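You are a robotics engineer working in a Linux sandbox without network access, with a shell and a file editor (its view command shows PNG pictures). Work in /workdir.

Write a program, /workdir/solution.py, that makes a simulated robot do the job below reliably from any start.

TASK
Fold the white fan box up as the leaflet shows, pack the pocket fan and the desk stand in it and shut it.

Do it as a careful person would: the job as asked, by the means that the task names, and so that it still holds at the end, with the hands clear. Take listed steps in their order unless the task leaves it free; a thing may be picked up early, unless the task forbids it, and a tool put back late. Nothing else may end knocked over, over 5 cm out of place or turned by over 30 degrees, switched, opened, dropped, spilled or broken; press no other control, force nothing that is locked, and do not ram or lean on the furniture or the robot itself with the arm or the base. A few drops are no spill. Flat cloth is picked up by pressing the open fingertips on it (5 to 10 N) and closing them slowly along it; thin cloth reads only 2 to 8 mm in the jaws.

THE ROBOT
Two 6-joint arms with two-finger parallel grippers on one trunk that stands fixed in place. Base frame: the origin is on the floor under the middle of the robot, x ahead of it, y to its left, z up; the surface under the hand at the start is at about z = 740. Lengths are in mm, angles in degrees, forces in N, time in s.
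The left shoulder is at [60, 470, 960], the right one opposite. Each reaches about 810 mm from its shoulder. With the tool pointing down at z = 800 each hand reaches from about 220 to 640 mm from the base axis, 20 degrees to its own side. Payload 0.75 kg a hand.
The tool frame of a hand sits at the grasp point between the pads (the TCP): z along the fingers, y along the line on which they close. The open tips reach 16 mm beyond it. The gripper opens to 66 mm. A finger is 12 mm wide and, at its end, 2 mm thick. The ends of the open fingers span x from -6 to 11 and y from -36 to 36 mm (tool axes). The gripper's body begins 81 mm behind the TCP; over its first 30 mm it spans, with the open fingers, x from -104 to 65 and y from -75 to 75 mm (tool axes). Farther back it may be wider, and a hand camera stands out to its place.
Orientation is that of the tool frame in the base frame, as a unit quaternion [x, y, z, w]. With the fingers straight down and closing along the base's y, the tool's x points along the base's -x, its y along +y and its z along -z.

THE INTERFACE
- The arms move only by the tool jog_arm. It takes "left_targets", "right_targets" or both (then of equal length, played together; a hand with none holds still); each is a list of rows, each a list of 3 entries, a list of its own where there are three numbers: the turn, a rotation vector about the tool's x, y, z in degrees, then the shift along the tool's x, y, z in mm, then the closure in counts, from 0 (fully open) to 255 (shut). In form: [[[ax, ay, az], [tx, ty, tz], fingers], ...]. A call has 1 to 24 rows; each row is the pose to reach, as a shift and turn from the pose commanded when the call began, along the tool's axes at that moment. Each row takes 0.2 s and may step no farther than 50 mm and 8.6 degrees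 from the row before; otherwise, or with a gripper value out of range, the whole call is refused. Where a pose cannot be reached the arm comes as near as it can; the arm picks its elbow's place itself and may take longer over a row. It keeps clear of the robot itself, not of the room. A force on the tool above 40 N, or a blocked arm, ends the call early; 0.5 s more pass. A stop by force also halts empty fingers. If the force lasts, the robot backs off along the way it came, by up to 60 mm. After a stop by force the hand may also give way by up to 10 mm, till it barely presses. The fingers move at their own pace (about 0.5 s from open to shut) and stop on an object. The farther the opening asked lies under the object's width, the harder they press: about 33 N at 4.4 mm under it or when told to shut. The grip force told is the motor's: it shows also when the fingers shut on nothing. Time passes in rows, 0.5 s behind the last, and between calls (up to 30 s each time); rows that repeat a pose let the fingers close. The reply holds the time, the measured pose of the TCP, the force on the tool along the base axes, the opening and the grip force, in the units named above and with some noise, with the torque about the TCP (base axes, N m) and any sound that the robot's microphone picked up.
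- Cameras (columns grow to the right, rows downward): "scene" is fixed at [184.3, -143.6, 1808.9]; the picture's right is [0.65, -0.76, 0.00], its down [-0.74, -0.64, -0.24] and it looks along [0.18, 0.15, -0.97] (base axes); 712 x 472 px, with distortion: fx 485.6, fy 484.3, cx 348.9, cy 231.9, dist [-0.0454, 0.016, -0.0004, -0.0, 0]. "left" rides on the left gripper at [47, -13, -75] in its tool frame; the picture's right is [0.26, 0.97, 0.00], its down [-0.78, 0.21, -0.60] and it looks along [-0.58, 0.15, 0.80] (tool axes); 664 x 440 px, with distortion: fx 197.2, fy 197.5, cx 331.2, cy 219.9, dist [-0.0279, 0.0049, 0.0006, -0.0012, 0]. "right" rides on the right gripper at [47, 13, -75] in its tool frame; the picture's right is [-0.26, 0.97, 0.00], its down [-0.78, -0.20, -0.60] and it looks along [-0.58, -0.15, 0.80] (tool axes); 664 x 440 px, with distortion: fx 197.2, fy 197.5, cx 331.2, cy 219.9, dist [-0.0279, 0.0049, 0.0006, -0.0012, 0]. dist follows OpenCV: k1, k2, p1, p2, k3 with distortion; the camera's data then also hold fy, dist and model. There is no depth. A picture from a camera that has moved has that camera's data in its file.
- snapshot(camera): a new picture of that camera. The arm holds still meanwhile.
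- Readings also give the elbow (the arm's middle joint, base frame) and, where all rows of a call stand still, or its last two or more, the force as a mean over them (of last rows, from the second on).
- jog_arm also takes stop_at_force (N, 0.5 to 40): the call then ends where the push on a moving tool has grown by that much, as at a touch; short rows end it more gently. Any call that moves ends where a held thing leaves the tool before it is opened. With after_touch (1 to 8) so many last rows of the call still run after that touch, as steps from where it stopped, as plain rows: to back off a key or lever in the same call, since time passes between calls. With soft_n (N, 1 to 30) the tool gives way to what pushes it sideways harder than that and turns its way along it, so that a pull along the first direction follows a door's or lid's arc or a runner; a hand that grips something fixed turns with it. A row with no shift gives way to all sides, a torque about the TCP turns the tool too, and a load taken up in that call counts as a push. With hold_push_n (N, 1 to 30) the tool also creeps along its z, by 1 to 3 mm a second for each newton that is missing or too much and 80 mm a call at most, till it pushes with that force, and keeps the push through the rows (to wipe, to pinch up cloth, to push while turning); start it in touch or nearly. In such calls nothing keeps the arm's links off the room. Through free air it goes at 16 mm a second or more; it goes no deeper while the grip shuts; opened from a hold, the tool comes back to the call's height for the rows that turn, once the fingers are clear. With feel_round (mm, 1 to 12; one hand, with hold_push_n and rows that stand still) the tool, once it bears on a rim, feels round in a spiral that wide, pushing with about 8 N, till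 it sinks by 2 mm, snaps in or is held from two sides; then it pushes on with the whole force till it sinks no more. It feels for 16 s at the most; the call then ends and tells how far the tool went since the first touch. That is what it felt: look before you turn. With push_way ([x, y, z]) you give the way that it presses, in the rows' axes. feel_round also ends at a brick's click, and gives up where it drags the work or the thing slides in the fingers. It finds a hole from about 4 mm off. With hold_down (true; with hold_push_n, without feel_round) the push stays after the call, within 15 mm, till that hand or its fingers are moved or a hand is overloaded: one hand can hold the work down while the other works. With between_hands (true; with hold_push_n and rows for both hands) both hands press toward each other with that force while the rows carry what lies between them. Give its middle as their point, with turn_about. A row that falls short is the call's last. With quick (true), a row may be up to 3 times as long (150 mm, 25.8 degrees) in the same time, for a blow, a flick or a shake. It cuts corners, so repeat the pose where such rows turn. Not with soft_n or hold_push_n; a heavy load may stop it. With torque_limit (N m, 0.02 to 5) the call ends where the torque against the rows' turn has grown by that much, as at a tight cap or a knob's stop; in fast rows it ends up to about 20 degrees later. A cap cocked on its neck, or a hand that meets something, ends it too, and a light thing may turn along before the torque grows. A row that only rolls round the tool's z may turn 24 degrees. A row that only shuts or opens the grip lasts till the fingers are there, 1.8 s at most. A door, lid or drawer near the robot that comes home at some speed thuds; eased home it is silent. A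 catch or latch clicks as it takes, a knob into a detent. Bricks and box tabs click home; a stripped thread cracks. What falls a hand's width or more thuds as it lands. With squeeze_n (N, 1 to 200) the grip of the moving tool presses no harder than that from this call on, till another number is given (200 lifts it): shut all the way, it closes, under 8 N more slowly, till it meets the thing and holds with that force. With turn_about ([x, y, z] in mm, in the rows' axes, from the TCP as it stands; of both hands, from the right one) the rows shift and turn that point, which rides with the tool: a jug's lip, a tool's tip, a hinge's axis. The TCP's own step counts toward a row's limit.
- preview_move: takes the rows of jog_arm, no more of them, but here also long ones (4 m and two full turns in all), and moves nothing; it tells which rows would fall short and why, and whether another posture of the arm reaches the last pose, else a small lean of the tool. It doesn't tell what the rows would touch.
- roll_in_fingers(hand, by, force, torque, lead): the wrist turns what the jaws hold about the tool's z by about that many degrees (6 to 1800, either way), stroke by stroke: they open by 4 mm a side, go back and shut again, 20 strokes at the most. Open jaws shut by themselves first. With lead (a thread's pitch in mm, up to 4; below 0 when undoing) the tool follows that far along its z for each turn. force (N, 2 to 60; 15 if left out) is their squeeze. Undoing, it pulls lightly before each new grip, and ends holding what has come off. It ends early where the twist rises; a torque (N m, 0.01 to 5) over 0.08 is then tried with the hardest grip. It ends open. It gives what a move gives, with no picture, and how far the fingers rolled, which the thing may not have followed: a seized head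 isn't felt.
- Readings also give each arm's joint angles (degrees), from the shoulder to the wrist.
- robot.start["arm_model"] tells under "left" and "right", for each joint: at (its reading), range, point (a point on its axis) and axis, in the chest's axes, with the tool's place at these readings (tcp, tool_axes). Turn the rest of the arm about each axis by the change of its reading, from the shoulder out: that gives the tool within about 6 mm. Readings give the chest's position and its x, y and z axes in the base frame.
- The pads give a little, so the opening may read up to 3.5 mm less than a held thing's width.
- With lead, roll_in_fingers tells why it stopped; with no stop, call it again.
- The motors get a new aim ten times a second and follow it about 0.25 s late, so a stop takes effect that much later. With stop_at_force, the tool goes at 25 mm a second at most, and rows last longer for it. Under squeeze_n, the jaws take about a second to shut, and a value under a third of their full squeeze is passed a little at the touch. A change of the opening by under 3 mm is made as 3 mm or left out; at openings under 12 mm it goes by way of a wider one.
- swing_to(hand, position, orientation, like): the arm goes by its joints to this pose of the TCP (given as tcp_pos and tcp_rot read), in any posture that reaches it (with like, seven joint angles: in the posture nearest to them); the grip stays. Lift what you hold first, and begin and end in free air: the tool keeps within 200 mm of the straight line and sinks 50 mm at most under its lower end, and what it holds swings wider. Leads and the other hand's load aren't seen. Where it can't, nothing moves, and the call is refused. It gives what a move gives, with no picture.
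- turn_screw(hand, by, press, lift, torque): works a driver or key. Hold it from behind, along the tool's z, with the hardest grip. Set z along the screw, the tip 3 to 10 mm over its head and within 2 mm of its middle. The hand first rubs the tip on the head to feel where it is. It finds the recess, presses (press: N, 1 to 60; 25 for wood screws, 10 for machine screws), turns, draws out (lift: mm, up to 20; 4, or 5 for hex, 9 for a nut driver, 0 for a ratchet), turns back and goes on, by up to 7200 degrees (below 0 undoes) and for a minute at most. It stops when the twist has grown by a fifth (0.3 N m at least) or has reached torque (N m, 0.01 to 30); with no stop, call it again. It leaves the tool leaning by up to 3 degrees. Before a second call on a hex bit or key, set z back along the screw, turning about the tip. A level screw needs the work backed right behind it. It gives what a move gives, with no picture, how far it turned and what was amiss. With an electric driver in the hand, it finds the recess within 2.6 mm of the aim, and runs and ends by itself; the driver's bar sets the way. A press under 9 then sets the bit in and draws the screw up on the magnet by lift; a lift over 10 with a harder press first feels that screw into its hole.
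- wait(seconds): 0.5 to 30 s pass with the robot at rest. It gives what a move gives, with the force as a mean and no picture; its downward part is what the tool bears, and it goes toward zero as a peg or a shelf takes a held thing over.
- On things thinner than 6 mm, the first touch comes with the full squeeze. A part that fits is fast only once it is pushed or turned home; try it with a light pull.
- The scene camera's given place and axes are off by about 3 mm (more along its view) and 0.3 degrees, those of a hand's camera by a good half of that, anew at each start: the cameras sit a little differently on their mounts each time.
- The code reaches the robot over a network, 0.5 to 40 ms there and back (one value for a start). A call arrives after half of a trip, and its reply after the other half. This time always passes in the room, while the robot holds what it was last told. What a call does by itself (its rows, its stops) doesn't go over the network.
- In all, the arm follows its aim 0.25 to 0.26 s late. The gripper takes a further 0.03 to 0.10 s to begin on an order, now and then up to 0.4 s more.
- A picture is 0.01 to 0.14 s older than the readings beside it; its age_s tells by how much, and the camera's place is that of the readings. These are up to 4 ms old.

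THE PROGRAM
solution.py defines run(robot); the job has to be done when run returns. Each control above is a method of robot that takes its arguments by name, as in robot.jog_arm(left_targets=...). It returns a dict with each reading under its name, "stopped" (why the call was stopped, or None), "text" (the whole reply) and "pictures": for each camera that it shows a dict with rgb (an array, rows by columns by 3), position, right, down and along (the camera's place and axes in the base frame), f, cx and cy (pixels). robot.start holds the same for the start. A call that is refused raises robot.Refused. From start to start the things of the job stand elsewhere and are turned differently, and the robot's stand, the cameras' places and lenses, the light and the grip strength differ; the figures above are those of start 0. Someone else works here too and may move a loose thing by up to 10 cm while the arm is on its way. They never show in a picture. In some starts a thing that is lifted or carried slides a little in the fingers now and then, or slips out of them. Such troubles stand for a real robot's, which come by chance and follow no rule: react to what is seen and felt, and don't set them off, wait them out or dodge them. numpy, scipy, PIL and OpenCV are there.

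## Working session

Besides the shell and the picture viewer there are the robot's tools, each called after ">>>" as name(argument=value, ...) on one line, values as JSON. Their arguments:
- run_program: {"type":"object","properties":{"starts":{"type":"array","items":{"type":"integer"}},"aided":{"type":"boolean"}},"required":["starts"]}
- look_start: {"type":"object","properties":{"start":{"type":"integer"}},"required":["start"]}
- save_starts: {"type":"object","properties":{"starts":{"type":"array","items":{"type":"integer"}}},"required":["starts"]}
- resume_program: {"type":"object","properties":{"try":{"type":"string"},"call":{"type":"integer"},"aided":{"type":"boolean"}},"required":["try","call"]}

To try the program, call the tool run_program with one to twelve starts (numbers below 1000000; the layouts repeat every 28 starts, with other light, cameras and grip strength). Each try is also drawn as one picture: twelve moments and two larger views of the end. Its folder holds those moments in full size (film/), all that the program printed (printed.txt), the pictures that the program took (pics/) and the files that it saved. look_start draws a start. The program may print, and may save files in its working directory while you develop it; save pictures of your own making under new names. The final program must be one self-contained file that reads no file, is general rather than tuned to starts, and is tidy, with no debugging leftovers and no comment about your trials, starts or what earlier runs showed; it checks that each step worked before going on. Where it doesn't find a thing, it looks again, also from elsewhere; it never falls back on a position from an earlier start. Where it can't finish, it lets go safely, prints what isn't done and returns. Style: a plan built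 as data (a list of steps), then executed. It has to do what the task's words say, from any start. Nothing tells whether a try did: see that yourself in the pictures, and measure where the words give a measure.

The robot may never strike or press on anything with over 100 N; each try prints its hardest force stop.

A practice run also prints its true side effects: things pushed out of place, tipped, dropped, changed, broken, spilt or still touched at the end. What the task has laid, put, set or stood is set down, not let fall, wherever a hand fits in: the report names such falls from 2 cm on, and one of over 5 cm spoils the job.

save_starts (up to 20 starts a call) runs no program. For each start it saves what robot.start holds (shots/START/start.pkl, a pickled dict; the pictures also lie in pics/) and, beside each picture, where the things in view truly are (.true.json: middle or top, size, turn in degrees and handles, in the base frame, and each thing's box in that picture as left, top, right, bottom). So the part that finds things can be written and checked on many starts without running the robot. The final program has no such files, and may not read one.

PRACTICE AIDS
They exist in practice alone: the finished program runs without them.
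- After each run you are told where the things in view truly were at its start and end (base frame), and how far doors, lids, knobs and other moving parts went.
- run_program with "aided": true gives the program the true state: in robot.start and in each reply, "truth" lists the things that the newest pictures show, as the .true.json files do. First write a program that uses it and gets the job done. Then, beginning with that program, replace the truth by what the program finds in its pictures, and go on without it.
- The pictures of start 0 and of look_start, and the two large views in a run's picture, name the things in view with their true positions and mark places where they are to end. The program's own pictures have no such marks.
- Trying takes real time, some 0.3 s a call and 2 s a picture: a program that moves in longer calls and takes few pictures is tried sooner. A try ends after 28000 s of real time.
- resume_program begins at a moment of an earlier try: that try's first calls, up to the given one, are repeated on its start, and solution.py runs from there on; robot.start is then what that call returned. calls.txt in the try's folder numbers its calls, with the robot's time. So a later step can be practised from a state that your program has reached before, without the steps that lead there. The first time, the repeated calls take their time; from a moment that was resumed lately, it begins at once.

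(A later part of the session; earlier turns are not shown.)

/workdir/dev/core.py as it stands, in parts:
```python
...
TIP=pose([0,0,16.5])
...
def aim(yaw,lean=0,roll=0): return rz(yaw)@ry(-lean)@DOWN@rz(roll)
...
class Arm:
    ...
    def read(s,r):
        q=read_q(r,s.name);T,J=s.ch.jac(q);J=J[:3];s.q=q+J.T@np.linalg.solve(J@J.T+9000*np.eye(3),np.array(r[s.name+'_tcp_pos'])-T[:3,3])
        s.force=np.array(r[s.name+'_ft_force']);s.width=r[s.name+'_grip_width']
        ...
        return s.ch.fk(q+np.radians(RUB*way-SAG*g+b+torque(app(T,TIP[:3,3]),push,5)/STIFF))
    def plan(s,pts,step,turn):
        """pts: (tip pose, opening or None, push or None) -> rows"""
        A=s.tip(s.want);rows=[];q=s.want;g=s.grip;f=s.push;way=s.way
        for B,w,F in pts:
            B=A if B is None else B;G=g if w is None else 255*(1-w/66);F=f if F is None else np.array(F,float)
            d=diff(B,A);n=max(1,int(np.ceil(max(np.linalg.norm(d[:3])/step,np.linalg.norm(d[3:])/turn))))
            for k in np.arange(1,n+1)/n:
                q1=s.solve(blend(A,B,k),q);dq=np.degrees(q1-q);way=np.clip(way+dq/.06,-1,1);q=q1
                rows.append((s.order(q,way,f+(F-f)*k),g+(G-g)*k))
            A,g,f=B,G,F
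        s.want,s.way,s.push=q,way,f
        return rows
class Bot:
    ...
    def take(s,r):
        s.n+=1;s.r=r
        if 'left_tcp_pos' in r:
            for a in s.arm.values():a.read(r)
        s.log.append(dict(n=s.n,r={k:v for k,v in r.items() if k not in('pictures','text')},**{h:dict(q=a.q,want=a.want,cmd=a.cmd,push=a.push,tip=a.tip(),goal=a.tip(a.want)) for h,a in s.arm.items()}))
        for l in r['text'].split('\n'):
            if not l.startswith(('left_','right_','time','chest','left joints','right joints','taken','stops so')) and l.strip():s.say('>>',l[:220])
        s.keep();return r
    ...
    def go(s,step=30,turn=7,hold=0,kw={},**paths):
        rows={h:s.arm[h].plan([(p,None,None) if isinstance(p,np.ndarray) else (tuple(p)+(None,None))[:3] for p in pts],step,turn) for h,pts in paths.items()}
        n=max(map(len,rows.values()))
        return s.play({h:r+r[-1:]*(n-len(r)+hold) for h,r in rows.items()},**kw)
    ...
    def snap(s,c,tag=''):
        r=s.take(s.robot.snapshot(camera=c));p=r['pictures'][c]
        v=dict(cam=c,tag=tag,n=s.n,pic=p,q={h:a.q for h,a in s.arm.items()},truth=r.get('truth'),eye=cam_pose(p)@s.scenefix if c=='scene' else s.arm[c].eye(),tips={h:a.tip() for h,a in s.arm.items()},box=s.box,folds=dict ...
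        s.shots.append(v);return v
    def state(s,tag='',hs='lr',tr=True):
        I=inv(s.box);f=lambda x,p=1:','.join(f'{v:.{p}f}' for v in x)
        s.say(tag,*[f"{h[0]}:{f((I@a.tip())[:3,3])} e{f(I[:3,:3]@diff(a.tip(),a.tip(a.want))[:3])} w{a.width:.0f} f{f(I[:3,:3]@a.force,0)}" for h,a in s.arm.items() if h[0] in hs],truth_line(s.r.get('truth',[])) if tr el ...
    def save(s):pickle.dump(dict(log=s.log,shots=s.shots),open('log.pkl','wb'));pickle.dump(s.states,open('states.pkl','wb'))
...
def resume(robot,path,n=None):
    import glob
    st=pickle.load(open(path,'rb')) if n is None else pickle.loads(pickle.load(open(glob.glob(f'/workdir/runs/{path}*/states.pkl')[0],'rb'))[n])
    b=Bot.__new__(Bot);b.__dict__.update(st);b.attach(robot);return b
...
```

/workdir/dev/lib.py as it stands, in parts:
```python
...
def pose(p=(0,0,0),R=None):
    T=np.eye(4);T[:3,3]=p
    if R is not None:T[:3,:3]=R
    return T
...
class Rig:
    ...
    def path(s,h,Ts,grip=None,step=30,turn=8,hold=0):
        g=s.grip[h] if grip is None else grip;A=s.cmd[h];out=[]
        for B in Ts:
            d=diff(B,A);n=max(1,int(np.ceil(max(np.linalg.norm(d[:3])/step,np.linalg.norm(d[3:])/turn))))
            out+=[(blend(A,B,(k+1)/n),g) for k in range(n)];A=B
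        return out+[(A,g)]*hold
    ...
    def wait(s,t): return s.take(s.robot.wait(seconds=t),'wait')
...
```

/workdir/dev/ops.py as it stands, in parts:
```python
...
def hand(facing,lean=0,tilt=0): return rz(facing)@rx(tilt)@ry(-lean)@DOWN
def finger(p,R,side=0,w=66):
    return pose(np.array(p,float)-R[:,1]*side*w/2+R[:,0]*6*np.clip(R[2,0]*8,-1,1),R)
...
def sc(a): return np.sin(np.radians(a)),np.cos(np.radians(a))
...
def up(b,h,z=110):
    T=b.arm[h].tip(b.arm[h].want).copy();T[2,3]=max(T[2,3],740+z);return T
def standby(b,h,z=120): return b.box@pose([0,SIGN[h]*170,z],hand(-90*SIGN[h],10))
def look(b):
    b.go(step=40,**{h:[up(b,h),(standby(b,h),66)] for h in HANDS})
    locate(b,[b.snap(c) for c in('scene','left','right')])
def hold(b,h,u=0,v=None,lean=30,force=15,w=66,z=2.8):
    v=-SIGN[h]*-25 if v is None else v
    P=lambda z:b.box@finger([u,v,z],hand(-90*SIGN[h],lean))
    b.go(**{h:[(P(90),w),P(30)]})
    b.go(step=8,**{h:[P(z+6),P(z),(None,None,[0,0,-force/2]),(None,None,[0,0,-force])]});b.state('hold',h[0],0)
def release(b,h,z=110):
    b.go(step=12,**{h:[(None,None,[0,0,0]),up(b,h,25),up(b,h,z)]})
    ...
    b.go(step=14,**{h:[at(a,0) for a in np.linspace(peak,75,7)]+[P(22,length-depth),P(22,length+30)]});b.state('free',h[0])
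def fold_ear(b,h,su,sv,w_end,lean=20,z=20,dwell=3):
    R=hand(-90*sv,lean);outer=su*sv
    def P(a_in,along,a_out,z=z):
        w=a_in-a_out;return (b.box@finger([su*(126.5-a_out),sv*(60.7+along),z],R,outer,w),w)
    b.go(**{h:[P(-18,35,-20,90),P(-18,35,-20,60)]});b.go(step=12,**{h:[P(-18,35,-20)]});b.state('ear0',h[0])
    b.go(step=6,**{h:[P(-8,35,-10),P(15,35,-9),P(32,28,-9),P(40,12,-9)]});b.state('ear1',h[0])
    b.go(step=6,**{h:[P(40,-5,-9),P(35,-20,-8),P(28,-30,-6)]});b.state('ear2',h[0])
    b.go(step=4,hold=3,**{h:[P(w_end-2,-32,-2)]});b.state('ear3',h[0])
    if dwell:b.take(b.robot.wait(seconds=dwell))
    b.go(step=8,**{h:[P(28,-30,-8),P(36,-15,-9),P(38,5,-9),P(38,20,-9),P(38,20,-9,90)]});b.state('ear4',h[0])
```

```bash
cd /workdir; dev/o 3 -9; ls runs/020_start21 runs/020_start21/film; cat runs/020_start21/calls.txt | tail -40 | cut -c1-150
```

```text
runs/020_start21
33 locate 3 3 [-0.4 -0.3  0. ] res [0.7 1.8 0.6] box [392.   95.5] 2.2 | 393,94,741 y2
35 hold l:-0.4,160.6,2.8 e-0.4,1.5,-1.0 w20 f-1,1,18 r:-0.7,-260.1,3.5 e-0.7,-1.0,-0.3 w20 f0,-0,18 
36 dragged l:-43.4,130.4,3.3 e-3.4,1.8,-0.6 w21 f4,0,3 r:-115.0,-287.9,3.7 e-1.0,-4.9,-0.2 w21 f8,2,8 | 334,64,742 y-7
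37 eased l:-43.7,130.2,3.1 e-3.8,1.6,-0.8 w20 f4,-4,4 r:-115.0,-287.8,3.7 e-1.0,-4.9,-0.2 w21 f2,-0,4 | 334,64,742 y-7
38 up l:0.0,158.8,111.5 e0.0,-0.3,1.5 w20 f-0,-0,-5 r:0.4,-258.1,111.7 e0.4,1.0,1.7 w20 f1,-0,-5 | 334,64,742 y-7
42 locate 3 3 [7.7 1.1 1.3] res [0.5 1.3 0.6] box [332.7  65. ] -6.7 | 334,64,742 y-7
45 down l:152.2,45.2,-0.1 e0.1,0.2,-1.5 w66 f-4,4,22 
46 shut l:151.6,45.4,-0.0 e-0.6,0.4,-1.4 w59 f8,-5,25 | 335,65,742 y-7
47 rolled l:150.5,46.2,5.6 e-1.4,1.2,-1.3 w57 f11,-8,12 | 334,65,742 y-7 Fs=11
47 57.1 5.0
48 rolled l:149.2,46.2,9.9 e-1.9,1.2,-1.1 w57 f11,-7,11 | 334,65,742 y-7 Fs=20
48 56.8 3.3
49 rolled l:147.6,46.0,13.6 e-2.1,1.0,-1.3 w56 f9,-7,12 | 334,65,742 y-7 Fs=28
49 56.3 5.0
50 rolled l:146.0,45.6,16.7 e-2.2,0.6,-0.9 w55 f8,-6,12 | 334,65,742 y-7 Fs=35
50 55.4 5.9
51 rolled l:144.4,45.5,19.1 e-2.1,0.5,-1.2 w55 f7,-5,12 | 334,64,742 y-6 Fs=42
51 54.7 4.2
52 held l:144.3,45.5,19.2 e-2.2,0.5,-1.1 w55 f7,-6,11 | 334,64,742 y-6 Fs=42
53 back l:149.9,45.5,10.9 e-0.8,0.5,-1.1 w52 f-6,5,3 | 333,64,742 y-6 Fs=20
54 free l:150.8,43.4,70.1 e-1.4,-1.6,0.1 w66 f-13,10,0 | 331,64,742 y-6 Fs=20
58 locate 3 3 [-2.3 -0.7  0.7] res [4.6 1.9 1.2] box [330.4  64.6] -6.0 | 331,64,742 y-6
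60 hold r:-28.9,-17.6,6.3 e1.1,2.2,0.5 w66 f-3,-8,23 
63 60 l:120.2,29.4,34.0 e-2.0,-0.4,-3.4 w66 f14,-6,-7 | 332,66,741 y-6 Fs=58
64 peak l:69.0,31.6,30.8 e10.0,1.8,5.1 w66 f7,-2,10 | 332,66,741 y-6 Fbe=-6 Ffe=-6 Fs=138
65 held l:68.2,31.8,29.7 e9.2,2.0,4.0 w66 f7,-2,9 | 332,66,741 y-6 Fbe=-12 Ffe=-12 Fs=140
66 free l:115.4,29.5,89.5 e-0.6,-0.3,-0.2 w66 f3,-1,-5 | 332,66,741 y-6 Fbe=-1 Ffe=-1 Fs=80
70 ear0 l:146.0,90.2,22.6 e0.5,0.1,0.5 w2 f2,-0,2 | 332,66,741 y-6 Fbe=-1 Ffe=5 Fs=84
71 ear1 l:135.1,94.7,25.9 e24.1,27.6,3.8 w48 f-2,9,5 | 331,68,743 y-5 tilt1 back=1 front=-4 inner=1 Fbe=-1 Ffe=11 Fs=117 Nbe=1 rim=2
72 ear2 l:125.8,33.5,24.4 e10.3,8.4,2.3 w33 f-6,8,4 | 330,67,741 y-6 inner=1 Fbe=-1 Ffe=-1 Fs=134 Nbe=1
73 ear3 l:126.7,30.1,24.2 e8.2,7.1,2.1 w20 f-7,7,3 | 330,67,741 y-6 inner=1 Fbe=-1 Ffe=-1 Fs=121 Nbe=1
75 ear4 l:113.1,76.2,91.6 e1.1,1.1,-0.5 w48 f0,-0,-6 | 328,70,741 y-4 inner=1 Fbe=-1 Fs=80 Nbe=1
82 locate 3 3 [-2.9  6.3  2.1] res [33.7  2.4  1.7] box [328.2  71.2] -3.9 | 329,70,742 y-4 inner=1 Fbe=-1 Nbe=1
runs/020_start21:
calls.txt
film
film.png
log.pkl
out.txt
pics
printed.txt
solution.py
states.pkl

runs/020_start21/film:
00_34s.png
01_40s.png
02_48s.png
03_58s.png
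04_69s.png
05_76s.png
06_82s.png
07_89s.png
08_101s.png
09_115s.png
10_123s.png
11_130s.png
43 55.3 s jog_arm
44 56.2 s jog_arm
45 58.0 s jog_arm
46 64.4 s jog_arm
47 66.0 s jog_arm
48 67.0 s jog_arm
49 68.5 s jog_arm
50 69.5 s jog_arm
51 70.5 s jog_arm
52 74.0 s wait
53 76.1 s jog_arm
54 80.4 s jog_arm
55 82.3 s jog_arm
56 82.4 s snapshot
57 82.4 s snapshot
58 82.5 s snapshot
59 84.9 s jog_arm
60 86.6 s jog_arm
61 89.2 s jog_arm
62 90.3 s jog_arm
63 94.3 s jog_arm
64 97.9 s jog_arm
65 101.4 s wait
66 104.5 s jog_arm
67 106.7 s jog_arm
68 106.7 s snapshot
69 108.7 s jog_arm
70 110.1 s jog_arm
71 112.4 s jog_arm
72 114.6 s jog_arm
73 116.0 s jog_arm
74 119.5 s wait
75 123.5 s jog_arm
76 125.2 s jog_arm
77 125.2 s snapshot
78 128.0 s jog_arm
79 129.6 s jog_arm
80 129.6 s snapshot
81 129.7 s snapshot
82 129.7 s snapshot
```

View /tmp/m.png

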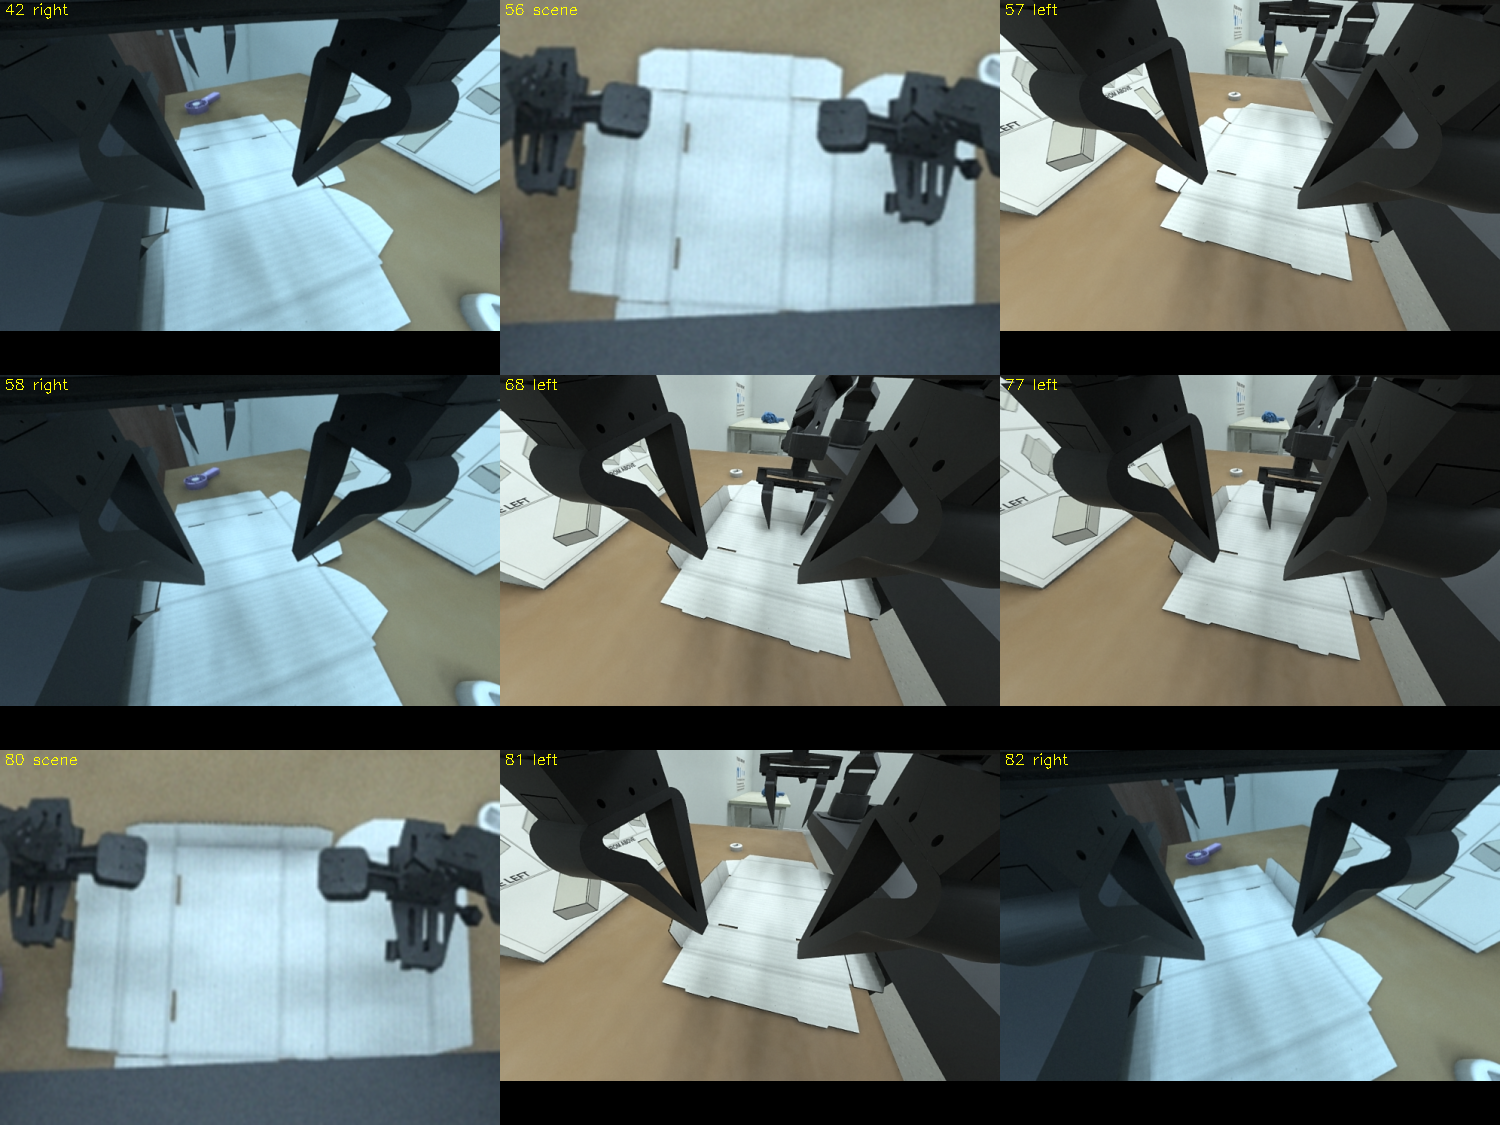

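View /workdir/runs/020_start21/film.png

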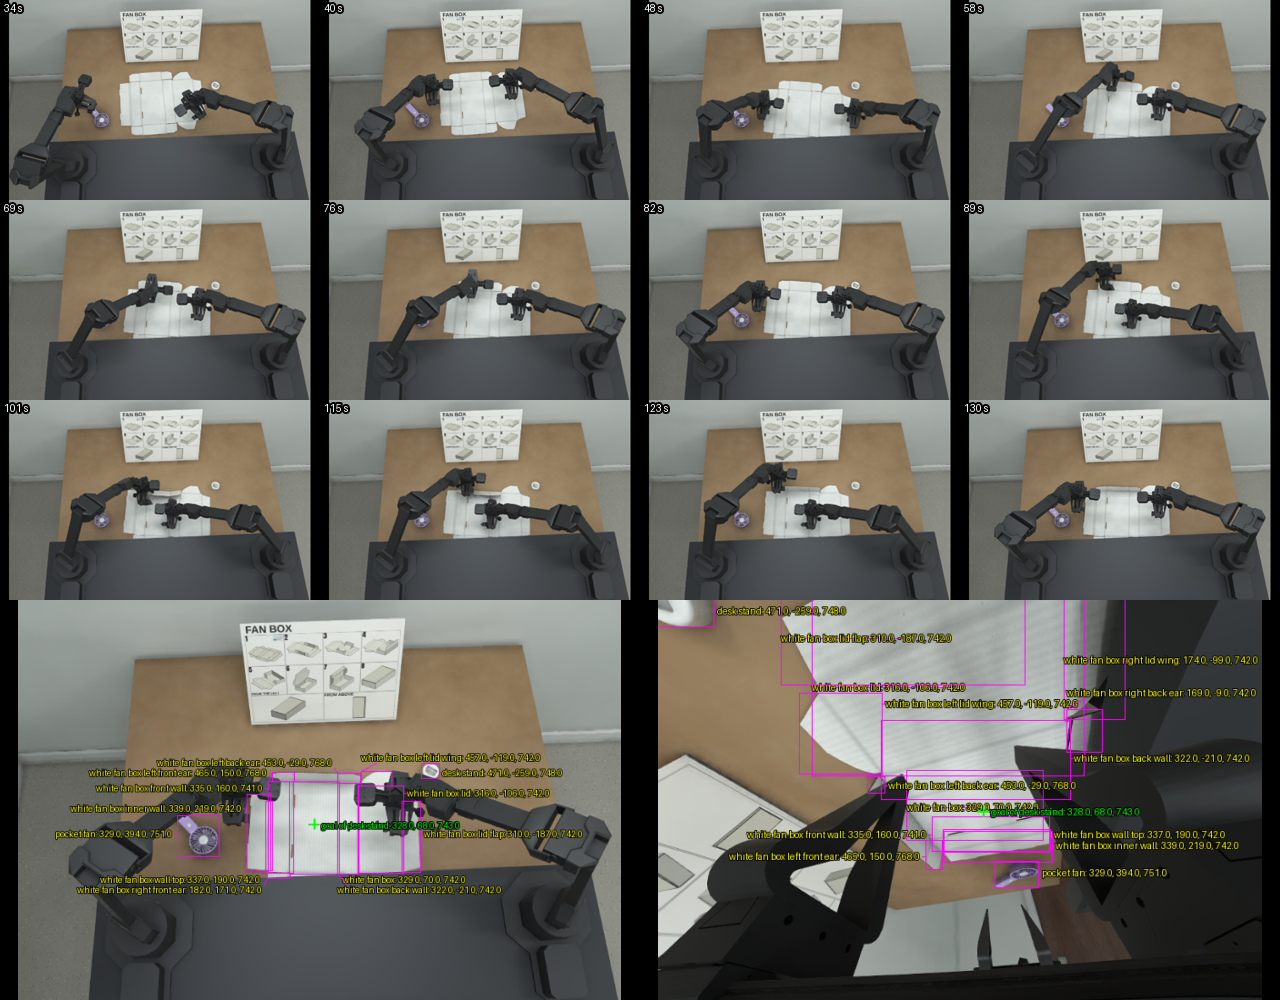

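```bash
cd /workdir; python3 - <<'E'
s=open('dev/ops.py').read()
i=s.index('def fold_ear')
s=s[:i]+'''def fold_ear(b,h,su,sv,gap,lean=22,z=13,dwell=3):
    R=hand(-90*sv,lean);outer=su*sv
    def P(a_in,along,a_out,z=z):
        w=a_in-a_out;return (b.box@finger([su*(126.5-a_out),sv*(60.7+along),z],R,outer,w),w)
    b.go(**{h:[P(38,36,-22,95),P(38,36,-22,65)]});b.go(step=12,**{h:[P(38,36,-22)]});b.state('ear0',h[0])
    b.go(step=6,**{h:[P(60+a,l,a) for a,l in((-3,38),(14,36),(27,27))]});b.state('ear1',h[0])
    b.go(step=6,**{h:[P(60+a,l,a) for a,l in((33,12),(33,0),(31,-9))]});b.state('ear2',h[0])
    b.go(step=5,**{h:[P(38,-8,26),P(38,3,24),P(38,5,-10)]});b.state('ear3',h[0])
    b.go(step=6,**{h:[P(38,-12,-10),P(34,-24,-8),P(28,-32,-6)]});b.state('ear4',h[0])
    b.go(step=3,hold=3,**{h:[P(gap,-34,-3)]});b.state('ear5',h[0])
    if dwell:b.take(b.robot.wait(seconds=dwell))
    b.go(step=8,**{h:[P(30,-30,-10),P(38,-15,-14),P(40,5,-16),P(40,22,-16),P(40,22,-16,90)]});b.state('ear6',h[0])
'''
open('dev/ops.py','w').write(s)
E
cat > solution.py <<'E'
import sys; sys.path.insert(0,'/workdir/dev')
from ops import *
def run(robot):
    b=resume(robot,'020',68)
    try: exp(b)
    finally: b.save()
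def exp(b):
    fold_ear(b,'left',1,1,16)
    b.go(left=[up(b,'left'),standby(b,'left')]);b.snap('left');release(b,'right');look(b)
    hold(b,'left',-30)
    fold_ear(b,'right',1,-1,16,lean=30)
    b.go(right=[up(b,'right'),standby(b,'right')]);b.snap('right');release(b,'left');look(b)
E
```

```text
(no output)
```

>>> resume_program(try="020_start21", call=68, aided=true)

```text
start 21: the program ran to its end; ended at 169 s after 34 calls; force stops 0; side effects: none; picture: runs/021_start21/film.png
truly, at the start (base frame, mm): white fan box middle [393.0, 94.0, 741.0], turned -178.0 degrees; pocket fan middle [329.0, 394.0, 751.0], turned 43.0 degrees; white fan box inside top [393.0, 93.0, 743.0], turned -178.0 degrees; desk stand middle [471.0, -259.0, 748.0], turned -125.0 degrees; white fan box inner wall middle [388.0, 244.0, 741.0], turned to -0.0 degrees (shut 90.0, open 0.0); white fan box wall top middle [389.0, 215.0, 741.0], turned to -0.0 degrees (shut 90.0, open 0.0); white fan box front wall middle [390.0, 185.0, 741.0], turned to -0.0 degrees (shut 90.0, open 0.0); white fan box left front ear middle [543.0, 189.0, 741.0], turned to -0.0 degrees (shut 90.0, open 0.0); white fan box right back ear middle [243.0, -1.0, 741.0], turned to 0.0 degrees (shut 90.0, open 0.0); white fan box right lid wing middle [258.0, -90.0, 741.0], turned to 0.0 degrees (shut 90.0, open 0.0); white fan box back wall middle [396.0, 4.0, 741.0], turned to -0.0 degrees (shut 90.0, open 0.0); white fan box right side middle [240.0, 89.0, 741.0], turned to 0.0 degrees (shut 90.0, open 0.0); white fan box lid middle [399.0, -82.0, 741.0], turned to -0.0 degrees (shut 90.0, open 0.0); white fan box left side middle [546.0, 99.0, 741.0], turned to 0.0 degrees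 (shut 90.0, open 0.0); white fan box lid flap middle [402.0, -163.0, 741.0], turned to -0.0 degrees (shut 90.0, open 0.0); white fan box right front ear middle [237.0, 179.0, 741.0], turned to -0.0 degrees (shut 90.0, open 0.0)
truly, at the end (base frame, mm): white fan box middle [342.0, 60.0, 742.0], turned 171.0 degrees; pocket fan middle [329.0, 394.0, 751.0], turned 43.0 degrees; white fan box inside top [342.0, 59.0, 743.0], turned 171.0 degrees; desk stand middle [471.0, -259.0, 748.0], turned -125.0 degrees; white fan box lid middle [315.0, -114.0, 742.0], turned to 0.0 degrees (shut 90.0, open 0.0); white fan box inner wall middle [365.0, 208.0, 742.0], turned to 0.0 degrees (shut 90.0, open 0.0); white fan box wall top middle [361.0, 179.0, 742.0], turned to -0.0 degrees (shut 90.0, open 0.0); white fan box back wall middle [328.0, -30.0, 742.0], turned to -0.0 degrees (shut 90.0, open 0.0); white fan box front wall middle [356.0, 150.0, 742.0], turned to 0.0 degrees (shut 90.0, open 0.0); white fan box lid flap middle [303.0, -194.0, 742.0], turned to -0.0 degrees (shut 90.0, open 0.0); white fan box right lid wing middle [175.0, -95.0, 742.0], turned to 0.0 degrees (shut 90.0, open 0.0); white fan box left lid wing middle [455.0, -139.0, 742.0], turned to 0.0 degrees (shut 90.0, open 0.0); white fan box left front ear middle [491.0, 102.0, 778.0], turned to 84.0 degrees (shut 90.0, open 0.0); white fan box left back ear middle [478.0, -52.0, 750.0], turned to -1.3 degrees (shut 90.0, open 0.0); white fan box right front ear middle [205.0, 173.0, 742.0], turned to 0.0 degrees (shut 90.0, open 0.0); white fan box right back ear middle [177.0, -5.0, 742.0], turned to 0.0 degrees (shut 90.0, open 0.0)
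truly, parts that move: white fan box inner wall turns from 90 (shut) to 0 (open) degrees: -0 at the start, -0 to -0 on the way, 0 at the end; white fan box wall top turns from 90 (shut) to 0 (open) degrees: -0 at the start, -0 to -0 on the way, -0 at the end; white fan box front wall turns from 90 (shut) to 0 (open) degrees: -0 at the start, -0 to -0 on the way, 0 at the end; white fan box left front ear turns from 90 (shut) to 0 (open) degrees: -0 at the start, -12.1 to 153.5 on the way, 84 at the end; white fan box right back ear turns from 90 (shut) to 0 (open) degrees: 0 at the start, 0 to 0 on the way, 0 at the end; white fan box right lid wing turns from 90 (shut) to 0 (open) degrees: 0 at the start, 0 to 0 on the way, 0 at the end; white fan box back wall turns from 90 (shut) to 0 (open) degrees: -0 at the start, -0 to -0 on the way, -0 at the end; white fan box right side turns from 90 (shut) to 0 (open) degrees: 0 at the start, 0 to 0.1 on the way, 0.1 at the end
```

```bash
cd /workdir; dev/o 2 -4
```

```text
runs/021_start21
70 ear0 l:116.9,90.1,13.0 e-1.6,-1.0,-2.2 w59 f1,-0,3 | 332,66,741 y-6 Fbe=-1 Ffe=-1 Fs=80
71 ear1 l:73.4,86.1,16.7 e3.9,3.9,1.5 w59 f10,-4,-4 | 332,66,741 y-6 Fbe=-1 Ffe=53 Fs=91
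72 ear2 l:68.4,49.9,13.5 e2.9,3.8,-1.8 w59 f-7,6,2 | 332,66,741 y-6 Fbe=-1 Ffe=127 Fs=78
73 ear3 l:102.5,51.9,12.6 e-10.0,-8.2,-2.6 w47 f-13,5,2 | 332,66,741 y-6 Ffe=142 Fs=9
74 ear4 l:110.9,27.2,9.3 e-4.6,4.1,-5.9 w34 f-12,9,3 | 334,65,741 y-7 Ffe=154
75 ear5 l:115.8,23.5,10.8 e-4.2,2.3,-4.4 w18 f-13,9,1 | 334,65,741 y-7 Ffe=146
77 ear6 l:115.1,76.2,92.9 e0.6,-0.9,0.6 w56 f-0,0,-5 | 342,63,741 y-9 Ffe=84 Fs=20
84 locate 3 3 [ 9.3 -0.2 -2.5] res [3.6 2.  1.5] box [339.7  63.4] -8.5 | 341,62,742 y-9 Ffe=84
86 hold l:-29.5,19.4,6.2 e0.5,-0.4,0.4 w66 f-8,8,26 
88 ear0 r:116.9,-92.0,13.9 e-1.6,-0.5,-2.1 w59 f-5,-7,4 | 341,62,741 y-9 Fbe=-1 Ffe=84 Fs=20
89 ear1 r:70.1,-84.5,15.7 e0.6,-2.0,-0.3 w59 f7,6,-5 | 341,62,741 y-9 Fbe=-1 Ffe=84 Fs=20
90 ear2 r:66.4,-46.9,15.6 e0.9,-0.4,-0.4 w59 f-5,-7,2 | 341,62,741 y-9 Fbe=-1 Ffe=84 Fs=20
91 ear3 r:112.0,-59.9,16.3 e-0.5,0.6,0.3 w47 f-6,-7,3 | 341,61,741 y-9 Fbe=-1 Ffe=84 Fs=20
92 ear4 r:117.2,-23.9,16.3 e1.7,-0.3,0.3 w34 f-7,-10,3 | 341,61,741 y-9 Fbe=-1 Ffe=84 Fs=20
93 ear5 r:119.5,-21.3,16.1 e-0.5,0.2,0.1 w19 f-6,-9,3 | 341,61,741 y-9 Fbe=-1 Ffe=84 Fs=20
95 ear6 r:114.6,-76.7,92.6 e0.1,0.8,-0.4 w55 f1,1,-5 | 342,61,741 y-9 Fbe=-1 Ffe=84 Fs=20
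102 locate 3 3 [ 1.9 -2.2  0. ] res [3.9 1.3 1.1] box [341.2  60.9] -8.4 | 342,60,742 y-9 Fbe=-1 Ffe=84
```

```bash
cd /workdir; python3 - <<'E'
s=open('dev/ops.py').read()
i=s.index('def fold_ear')
s=s[:i]+'''def fold_ear(b,h,su,sv,peak,lean=22,z=14,dwell=3,side=80):
    outer=su*sv;u0=126.5+(z-1.4)/np.tan(np.radians(side))
    def P(t,z=z,r=None,gap=1.4):
        r=np.interp(t,[0,90,150],[38,33,40]) if r is None else r
        s,c=sc(t);a,l=r*s-gap*c,r*c+gap*s;w=np.interp(t,[60,110],[40,8])
        R=hand(-sv*(90-su*np.interp(t,[70,160],[0,60])),lean)
        return (b.box@pose(np.array([su*(u0-a),sv*(60.7+l),z])-R[:,1]*outer*w/2+R[:,0]*6,R),w)
    b.go(**{h:[P(0,95,gap=22),P(0,68,gap=22)]});b.go(step=12,**{h:[P(0,gap=22)]});b.state('ear0',h[0])
    for t in((0,15,30,45),(60,75,90),(105,120,135),(peak,)):
        b.go(step=7,**{h:[P(a) for a in t]});b.state(f'ear {t[-1]}',h[0])
    if dwell:b.take(b.robot.wait(seconds=dwell));b.state('held',h[0])
    b.go(step=12,**{h:[P(a) for a in(135,120,100,80)]+[P(75,gap=12),P(75,90,gap=12)]});b.state('free',h[0])
'''
open('dev/ops.py','w').write(s)
E
sed -i "s/1,1,16)/1,1,150)/; s/1,-1,16,/1,-1,150,/; s/hold(b,'left',-30)/hold(b,'left',-45)/" solution.py
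```

```text
(no output)
```

>>> resume_program(try="020_start21", call=68, aided=true)

```text
start 21: the program ran to its end; ended at 159 s after 32 calls; force stops 0; side effects: none; picture: runs/022_start21/film.png
truly, at the start (base frame, mm): white fan box middle [393.0, 94.0, 741.0], turned -178.0 degrees; pocket fan middle [329.0, 394.0, 751.0], turned 43.0 degrees; white fan box inside top [393.0, 93.0, 743.0], turned -178.0 degrees; desk stand middle [471.0, -259.0, 748.0], turned -125.0 degrees; white fan box inner wall middle [388.0, 244.0, 741.0], turned to -0.0 degrees (shut 90.0, open 0.0); white fan box wall top middle [389.0, 215.0, 741.0], turned to -0.0 degrees (shut 90.0, open 0.0); white fan box front wall middle [390.0, 185.0, 741.0], turned to -0.0 degrees (shut 90.0, open 0.0); white fan box left front ear middle [543.0, 189.0, 741.0], turned to -0.0 degrees (shut 90.0, open 0.0); white fan box right back ear middle [243.0, -1.0, 741.0], turned to 0.0 degrees (shut 90.0, open 0.0); white fan box right lid wing middle [258.0, -90.0, 741.0], turned to 0.0 degrees (shut 90.0, open 0.0); white fan box back wall middle [396.0, 4.0, 741.0], turned to -0.0 degrees (shut 90.0, open 0.0); white fan box right side middle [240.0, 89.0, 741.0], turned to 0.0 degrees (shut 90.0, open 0.0); white fan box lid middle [399.0, -82.0, 741.0], turned to -0.0 degrees (shut 90.0, open 0.0); white fan box left side middle [546.0, 99.0, 741.0], turned to 0.0 degrees (shut 90.0, open 0.0); white fan box lid flap middle [402.0, -163.0, 741.0], turned to -0.0 degrees (shut 90.0, open 0.0); white fan box right front ear middle [237.0, 179.0, 741.0], turned to -0.0 degrees (shut 90.0, open 0.0)
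truly, at the end (base frame, mm): white fan box middle [349.0, 62.0, 742.0], turned 170.0 degrees; pocket fan middle [329.0, 394.0, 751.0], turned 43.0 degrees; white fan box inside top [349.0, 60.0, 743.0], turned 170.0 degrees; desk stand middle [471.0, -259.0, 748.0], turned -125.0 degrees; white fan box lid middle [320.0, -112.0, 742.0], turned to 0.0 degrees (shut 90.0, open 0.0); white fan box inner wall middle [374.0, 210.0, 742.0], turned to 0.0 degrees (shut 90.0, open 0.0); white fan box wall top middle [369.0, 181.0, 742.0], turned to -0.0 degrees (shut 90.0, open 0.0); white fan box front wall middle [364.0, 151.0, 742.0], turned to 0.0 degrees (shut 90.0, open 0.0); white fan box lid flap middle [307.0, -192.0, 742.0], turned to -0.0 degrees (shut 90.0, open 0.0); white fan box back wall middle [334.0, -28.0, 742.0], turned to -0.0 degrees (shut 90.0, open 0.0); white fan box left front ear middle [467.0, 119.0, 772.0], turned to 59.2 degrees (shut 90.0, open 0.0); white fan box right lid wing middle [180.0, -92.0, 742.0], turned to 0.0 degrees (shut 90.0, open 0.0); white fan box left back ear middle [440.0, -27.0, 772.0], turned to 66.9 degrees (shut 90.0, open 0.0); white fan box left lid wing middle [459.0, -139.0, 742.0], turned to 0.0 degrees (shut 90.0, open 0.0); white fan box right back ear middle [184.0, -2.0, 742.0], turned to 0.0 degrees (shut 90.0, open 0.0); white fan box right front ear middle [213.0, 176.0, 742.0], turned to 0.0 degrees (shut 90.0, open 0.0)
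truly, parts that move: white fan box inner wall turns from 90 (shut) to 0 (open) degrees: -0 at the start, -0 to -0 on the way, 0 at the end; white fan box wall top turns from 90 (shut) to 0 (open) degrees: -0 at the start, -0 to -0 on the way, -0 at the end; white fan box front wall turns from 90 (shut) to 0 (open) degrees: -0 at the start, -0 to -0 on the way, 0 at the end; white fan box left front ear turns from 90 (shut) to 0 (open) degrees: -0 at the start, -1 to 106.2 on the way, 59.2 at the end; white fan box right back ear turns from 90 (shut) to 0 (open) degrees: 0 at the start, 0 to 0 on the way, 0 at the end; white fan box right lid wing turns from 90 (shut) to 0 (open) degrees: 0 at the start, 0 to 0 on the way, 0 at the end; white fan box back wall turns from 90 (shut) to 0 (open) degrees: -0 at the start, -0 to -0 on the way, -0 at the end; white fan box right side turns from 90 (shut) to 0 (open) degrees: 0 at the start, 0 to 0 on the way, 0 at the end
```

```bash
cd /workdir; dev/o 2 -4
```

```text
runs/022_start21
70 ear0 l:128.4,103.6,8.7 e-2.4,-0.7,-3.1 w40 f-4,1,3 | 332,66,741 y-6 Fbe=-1 Ffe=-1 Fs=80
71 ear 45 l:89.5,98.1,12.8 e4.8,5.7,1.1 w40 f10,-2,-4 | 332,66,741 y-6 Fbe=-1 Ffe=32 Fs=85
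72 ear 90 l:83.2,72.5,9.0 e-1.1,7.4,-2.8 w22 f5,0,-3 | 333,66,741 y-7 Fbe=-1 Ffe=75 Fs=86
73 ear 135 l:93.0,43.9,7.6 e-0.9,7.9,-4.1 w11 f-13,12,6 | 342,59,741 y-13 Fbe=-1 Ffe=94 Fs=88
74 ear 150 l:96.0,31.8,7.3 e-4.7,4.9,-4.5 w11 f-13,12,6 | 343,59,741 y-13 Fbe=-1 Ffe=106 Fs=88
75 held l:96.5,31.4,7.2 e-4.2,4.5,-4.6 w11 f-12,11,5 | 344,59,741 y-14 Fbe=-1 Ffe=106 Fs=88
76 free l:84.4,85.6,88.3 e0.7,-0.1,0.5 w30 f-1,0,-5 | 344,59,741 y-14 Fbe=-1 Ffe=59 Fs=80
83 locate 3 3 [12.2 -3.1 -7.1] res [2.  1.6 1.5] box [342.2  60.3] -13.1 | 343,59,742 y-13 Fbe=-1 Ffe=59
85 hold l:-45.1,18.6,6.3 e-0.1,-1.2,0.5 w66 f-6,5,24 
87 ear0 r:131.3,-104.2,11.1 e0.6,-0.3,0.1 w40 f-4,-6,4 | 343,58,741 y-13 Fbe=-1 Ffe=59 Fs=80
88 ear 45 r:92.0,-95.3,9.9 e7.4,-3.3,-1.1 w40 f-2,-8,3 | 343,58,741 y-13 Fbe=31 Ffe=59 Fs=82
89 ear 90 r:81.8,-67.7,7.1 e-2.6,-2.9,-3.9 w22 f-6,-11,6 | 344,58,741 y-13 Fbe=81 Ffe=59 Fs=85
90 ear 135 r:85.0,-35.5,6.7 e-9.2,0.2,-4.3 w12 f-7,-13,2 | 349,62,741 y-10 Fbe=107 Ffe=59 Fs=86
91 ear 150 r:88.6,-25.1,6.9 e-12.3,1.5,-4.1 w12 f-7,-12,3 | 349,62,741 y-9 Fbe=118 Ffe=59 Fs=85
92 held r:88.9,-24.7,7.0 e-12.0,2.0,-4.0 w12 f-7,-11,2 | 349,62,741 y-9 Fbe=119 Ffe=59 Fs=85
93 free r:84.7,-84.6,86.9 e1.0,0.8,-0.1 w30 f1,0,-5 | 349,62,741 y-9 Fbe=67 Ffe=59 Fs=80
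100 locate 3 3 [5.4 3.8 4. ] res [1.5 1.4 1.6] box [348.3  62.8] -9.1 | 349,62,742 y-10 Fbe=67 Ffe=59
```

```bash
cd /workdir; python3 - <<'E'
s=open('dev/core.py').read()
s=s.replace('''    def plan(s,pts''','''    def load(s):
        """The force that the tip exerts, from how far the joints trail their aim."""
        T,p,a=s.ch.fk(s.q,True);J=np.cross(a,app(T,TIP[:3,3])-p)/1000/STIFF[:,None];w=np.array([3,1,1,1,1,.3])[:,None]
        return s.push+np.linalg.lstsq(J*w,np.degrees(s.want-s.q)*w[:,0],rcond=None)[0]
    def plan(s,pts''')
s=s.replace("f{f(I[:3,:3]@a.force,0)}","F{f(I[:3,:3]@a.load())}")
open('dev/core.py','w').write(s)
s=open('dev/ops.py').read()
i=s.index('def fold_ear')
s=s[:i]+'''def fold_ear(b,h,su,sv,peak,lean=22,z=22,dwell=3,side=80,force=1.5):
    outer=su*sv;u0=126.5+(z-1.4)/np.tan(np.radians(side))
    def P(t,z=z,r=None,gap=1.4,f=0):
        r=np.interp(t,[0,90,150],[40,36,42]) if r is None else r
        s,c=sc(t);a,l=r*s-gap*c,r*c+gap*s;w=np.interp(t,[60,110],[40,8])
        R=hand(-sv*(90-su*np.interp(t,[70,160],[0,60])),lean)
        return (b.box@pose(np.array([su*(u0-a),sv*(60.7+l),z])-R[:,1]*outer*w/2+R[:,0]*6,R),w,b.box[:3,:3]@[-su*c*f,-sv*s*f,0])
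    b.go(**{h:[P(0,95,gap=22),P(0,68,gap=22)]});b.go(step=12,**{h:[P(0,gap=22)]});b.state('ear0',h[0])
    for t in((0,15,30,45),(60,75,90),(105,120,135),(peak,)):
        b.go(step=7,**{h:[P(a,f=force*(a>0)) for a in t]});b.state(f'ear {t[-1]}',h[0])
    if dwell:b.take(b.robot.wait(seconds=dwell));b.state('held',h[0])
    b.go(step=12,**{h:[P(a) for a in(135,120,100,80)]+[P(75,gap=12),P(75,90,gap=12)]});b.state('free',h[0])
'''
open('dev/ops.py','w').write(s)
E
```

```text
(no output)
```

>>> resume_program(try="020_start21", call=68, aided=true)

```text
start 21: the program ran to its end; ended at 158 s after 32 calls; force stops 0; side effects: none; picture: runs/023_start21/film.png
truly, at the start (base frame, mm): white fan box middle [393.0, 94.0, 741.0], turned -178.0 degrees; pocket fan middle [329.0, 394.0, 751.0], turned 43.0 degrees; white fan box inside top [393.0, 93.0, 743.0], turned -178.0 degrees; desk stand middle [471.0, -259.0, 748.0], turned -125.0 degrees; white fan box inner wall middle [388.0, 244.0, 741.0], turned to -0.0 degrees (shut 90.0, open 0.0); white fan box wall top middle [389.0, 215.0, 741.0], turned to -0.0 degrees (shut 90.0, open 0.0); white fan box front wall middle [390.0, 185.0, 741.0], turned to -0.0 degrees (shut 90.0, open 0.0); white fan box left front ear middle [543.0, 189.0, 741.0], turned to -0.0 degrees (shut 90.0, open 0.0); white fan box right back ear middle [243.0, -1.0, 741.0], turned to 0.0 degrees (shut 90.0, open 0.0); white fan box right lid wing middle [258.0, -90.0, 741.0], turned to 0.0 degrees (shut 90.0, open 0.0); white fan box back wall middle [396.0, 4.0, 741.0], turned to -0.0 degrees (shut 90.0, open 0.0); white fan box right side middle [240.0, 89.0, 741.0], turned to 0.0 degrees (shut 90.0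, open 0.0); white fan box lid middle [399.0, -82.0, 741.0], turned to -0.0 degrees (shut 90.0, open 0.0); white fan box left side middle [546.0, 99.0, 741.0], turned to 0.0 degrees (shut 90.0, open 0.0); white fan box lid flap middle [402.0, -163.0, 741.0], turned to -0.0 degrees (shut 90.0, open 0.0); white fan box right front ear middle [237.0, 179.0, 741.0], turned to -0.0 degrees (shut 90.0, open 0.0)
truly, at the end (base frame, mm): white fan box middle [340.0, 63.0, 742.0], turned 172.0 degrees; pocket fan middle [329.0, 394.0, 751.0], turned 43.0 degrees; white fan box inside top [339.0, 61.0, 743.0], turned 172.0 degrees; desk stand middle [471.0, -259.0, 748.0], turned -125.0 degrees; white fan box lid middle [316.0, -112.0, 742.0], turned to 0.0 degrees (shut 90.0, open 0.0); white fan box inner wall middle [360.0, 211.0, 742.0], turned to 0.0 degrees (shut 90.0, open 0.0); white fan box wall top middle [356.0, 182.0, 742.0], turned to -0.0 degrees (shut 90.0, open 0.0); white fan box lid flap middle [305.0, -192.0, 742.0], turned to -0.0 degrees (shut 90.0, open 0.0); white fan box front wall middle [352.0, 153.0, 742.0], turned to 0.0 degrees (shut 90.0, open 0.0); white fan box back wall middle [327.0, -27.0, 742.0], turned to -0.0 degrees (shut 90.0, open 0.0); white fan box left front ear middle [459.0, 114.0, 778.0], turned to 78.1 degrees (shut 90.0, open 0.0); white fan box left back ear middle [441.0, -19.0, 778.0], turned to 78.2 degrees (shut 90.0, open 0.0); white fan box right lid wing middle [175.0, -96.0, 742.0], turned to 0.0 degrees (shut 90.0, open 0.0); white fan box left lid wing middle [456.0, -134.0, 742.0], turned to 0.0 degrees (shut 90.0, open 0.0); white fan box right back ear middle [176.0, -6.0, 742.0], turned to 0.0 degrees (shut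 90.0, open 0.0); white fan box right front ear middle [200.0, 172.0, 742.0], turned to 0.0 degrees (shut 90.0, open 0.0)
truly, parts that move: white fan box inner wall turns from 90 (shut) to 0 (open) degrees: -0 at the start, -0 to -0 on the way, 0 at the end; white fan box wall top turns from 90 (shut) to 0 (open) degrees: -0 at the start, -0 to -0 on the way, -0 at the end; white fan box front wall turns from 90 (shut) to 0 (open) degrees: -0 at the start, -0 to -0 on the way, 0 at the end; white fan box left front ear turns from 90 (shut) to 0 (open) degrees: -0 at the start, -1 to 138.5 on the way, 78.1 at the end; white fan box right back ear turns from 90 (shut) to 0 (open) degrees: 0 at the start, 0 to 0 on the way, 0 at the end; white fan box right lid wing turns from 90 (shut) to 0 (open) degrees: 0 at the start, 0 to 0 on the way, 0 at the end; white fan box back wall turns from 90 (shut) to 0 (open) degrees: -0 at the start, -0 to -0 on the way, -0 at the end; white fan box right side turns from 90 (shut) to 0 (open) degrees: 0 at the start, 0 to 0.1 on the way, 0.1 at the end
```

```bash
cd /workdir; dev/o 2 -4
```

```text
runs/023_start21
70 ear0 l:130.3,104.8,18.1 e-1.9,-1.4,-1.6 w40 F-0.6,1.7,1.8 | 332,66,741 y-6 Fbe=-1 Ffe=-1 Fs=80
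71 ear 45 l:86.0,97.2,20.7 e1.7,3.1,0.9 w40 F-1.7,-3.8,-2.6 | 332,66,741 y-6 Fbe=-1 Ffe=37 Fs=87
72 ear 90 l:80.1,67.7,18.1 e-2.7,2.6,-1.6 w21 F3.2,-5.1,-2.7 | 332,66,741 y-6 Fbe=-1 Ffe=85 Fs=87
73 ear 135 l:89.2,27.1,20.7 e-4.6,-7.2,1.0 w8 F3.0,3.3,0.3 | 337,63,741 y-9 Fbe=-1 Ffe=126 Fs=82
74 ear 150 l:97.2,18.3,22.2 e-3.9,-6.8,2.5 w8 F3.8,2.4,-1.4 | 337,63,741 y-9 Fbe=-1 Ffe=137 Fs=78
75 held l:98.3,17.3,22.2 e-2.8,-7.8,2.5 w8 F1.8,4.3,0.5 | 337,63,741 y-9 Fbe=-1 Ffe=138 Fs=78
76 free l:82.2,85.5,88.1 e-0.1,-0.9,0.3 w30 F0.0,0.7,0.3 | 337,63,741 y-9 Fbe=-1 Ffe=78 Fs=80
83 locate 3 3 [ 5.3  0.1 -2.6] res [1.8 1.9 1.8] box [335.7  64.2] -8.6 | 337,63,742 y-9 Fbe=-1 Ffe=78
85 hold l:-44.9,18.8,6.3 e0.1,-1.1,0.5 w66 F-1.2,2.5,-14.1 
87 ear0 r:134.3,-106.9,19.3 e2.2,-1.0,0.3 w40 F-1.4,-0.2,0.2 | 337,62,741 y-9 Fbe=-1 Ffe=78 Fs=80
88 ear 45 r:87.3,-96.6,18.5 e3.1,-2.8,-0.5 w40 F-3.1,2.8,-1.2 | 337,62,741 y-9 Fbe=36 Ffe=78 Fs=84
89 ear 90 r:80.4,-63.5,18.0 e-2.4,1.2,-1.0 w22 F-1.0,-2.1,1.5 | 337,62,741 y-9 Fbe=88 Ffe=78 Fs=84
90 ear 135 r:87.3,-27.7,22.1 e-6.7,6.4,3.1 w8 F2.5,-4.7,0.1 | 339,63,741 y-8 Fbe=126 Ffe=78 Fs=76
91 ear 150 r:96.1,-18.9,22.1 e-5.3,6.0,3.1 w8 F2.1,-4.1,0.1 | 339,63,741 y-8 Fbe=137 Ffe=78 Fs=68
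92 held r:96.5,-18.5,22.1 e-4.9,6.5,3.1 w8 F1.5,-5.2,0.7 | 339,63,741 y-8 Fbe=138 Ffe=78 Fs=68
93 free r:82.3,-86.1,86.4 e-0.0,0.0,-0.6 w31 F-1.7,-2.3,0.5 | 339,63,741 y-8 Fbe=78 Ffe=78 Fs=65
100 locate 3 3 [ 2.8 -0.4  1.3] res [1.  1.3 0.8] box [338.3  63.3] -7.3 | 340,63,742 y-8 Fbe=78 Ffe=78
```

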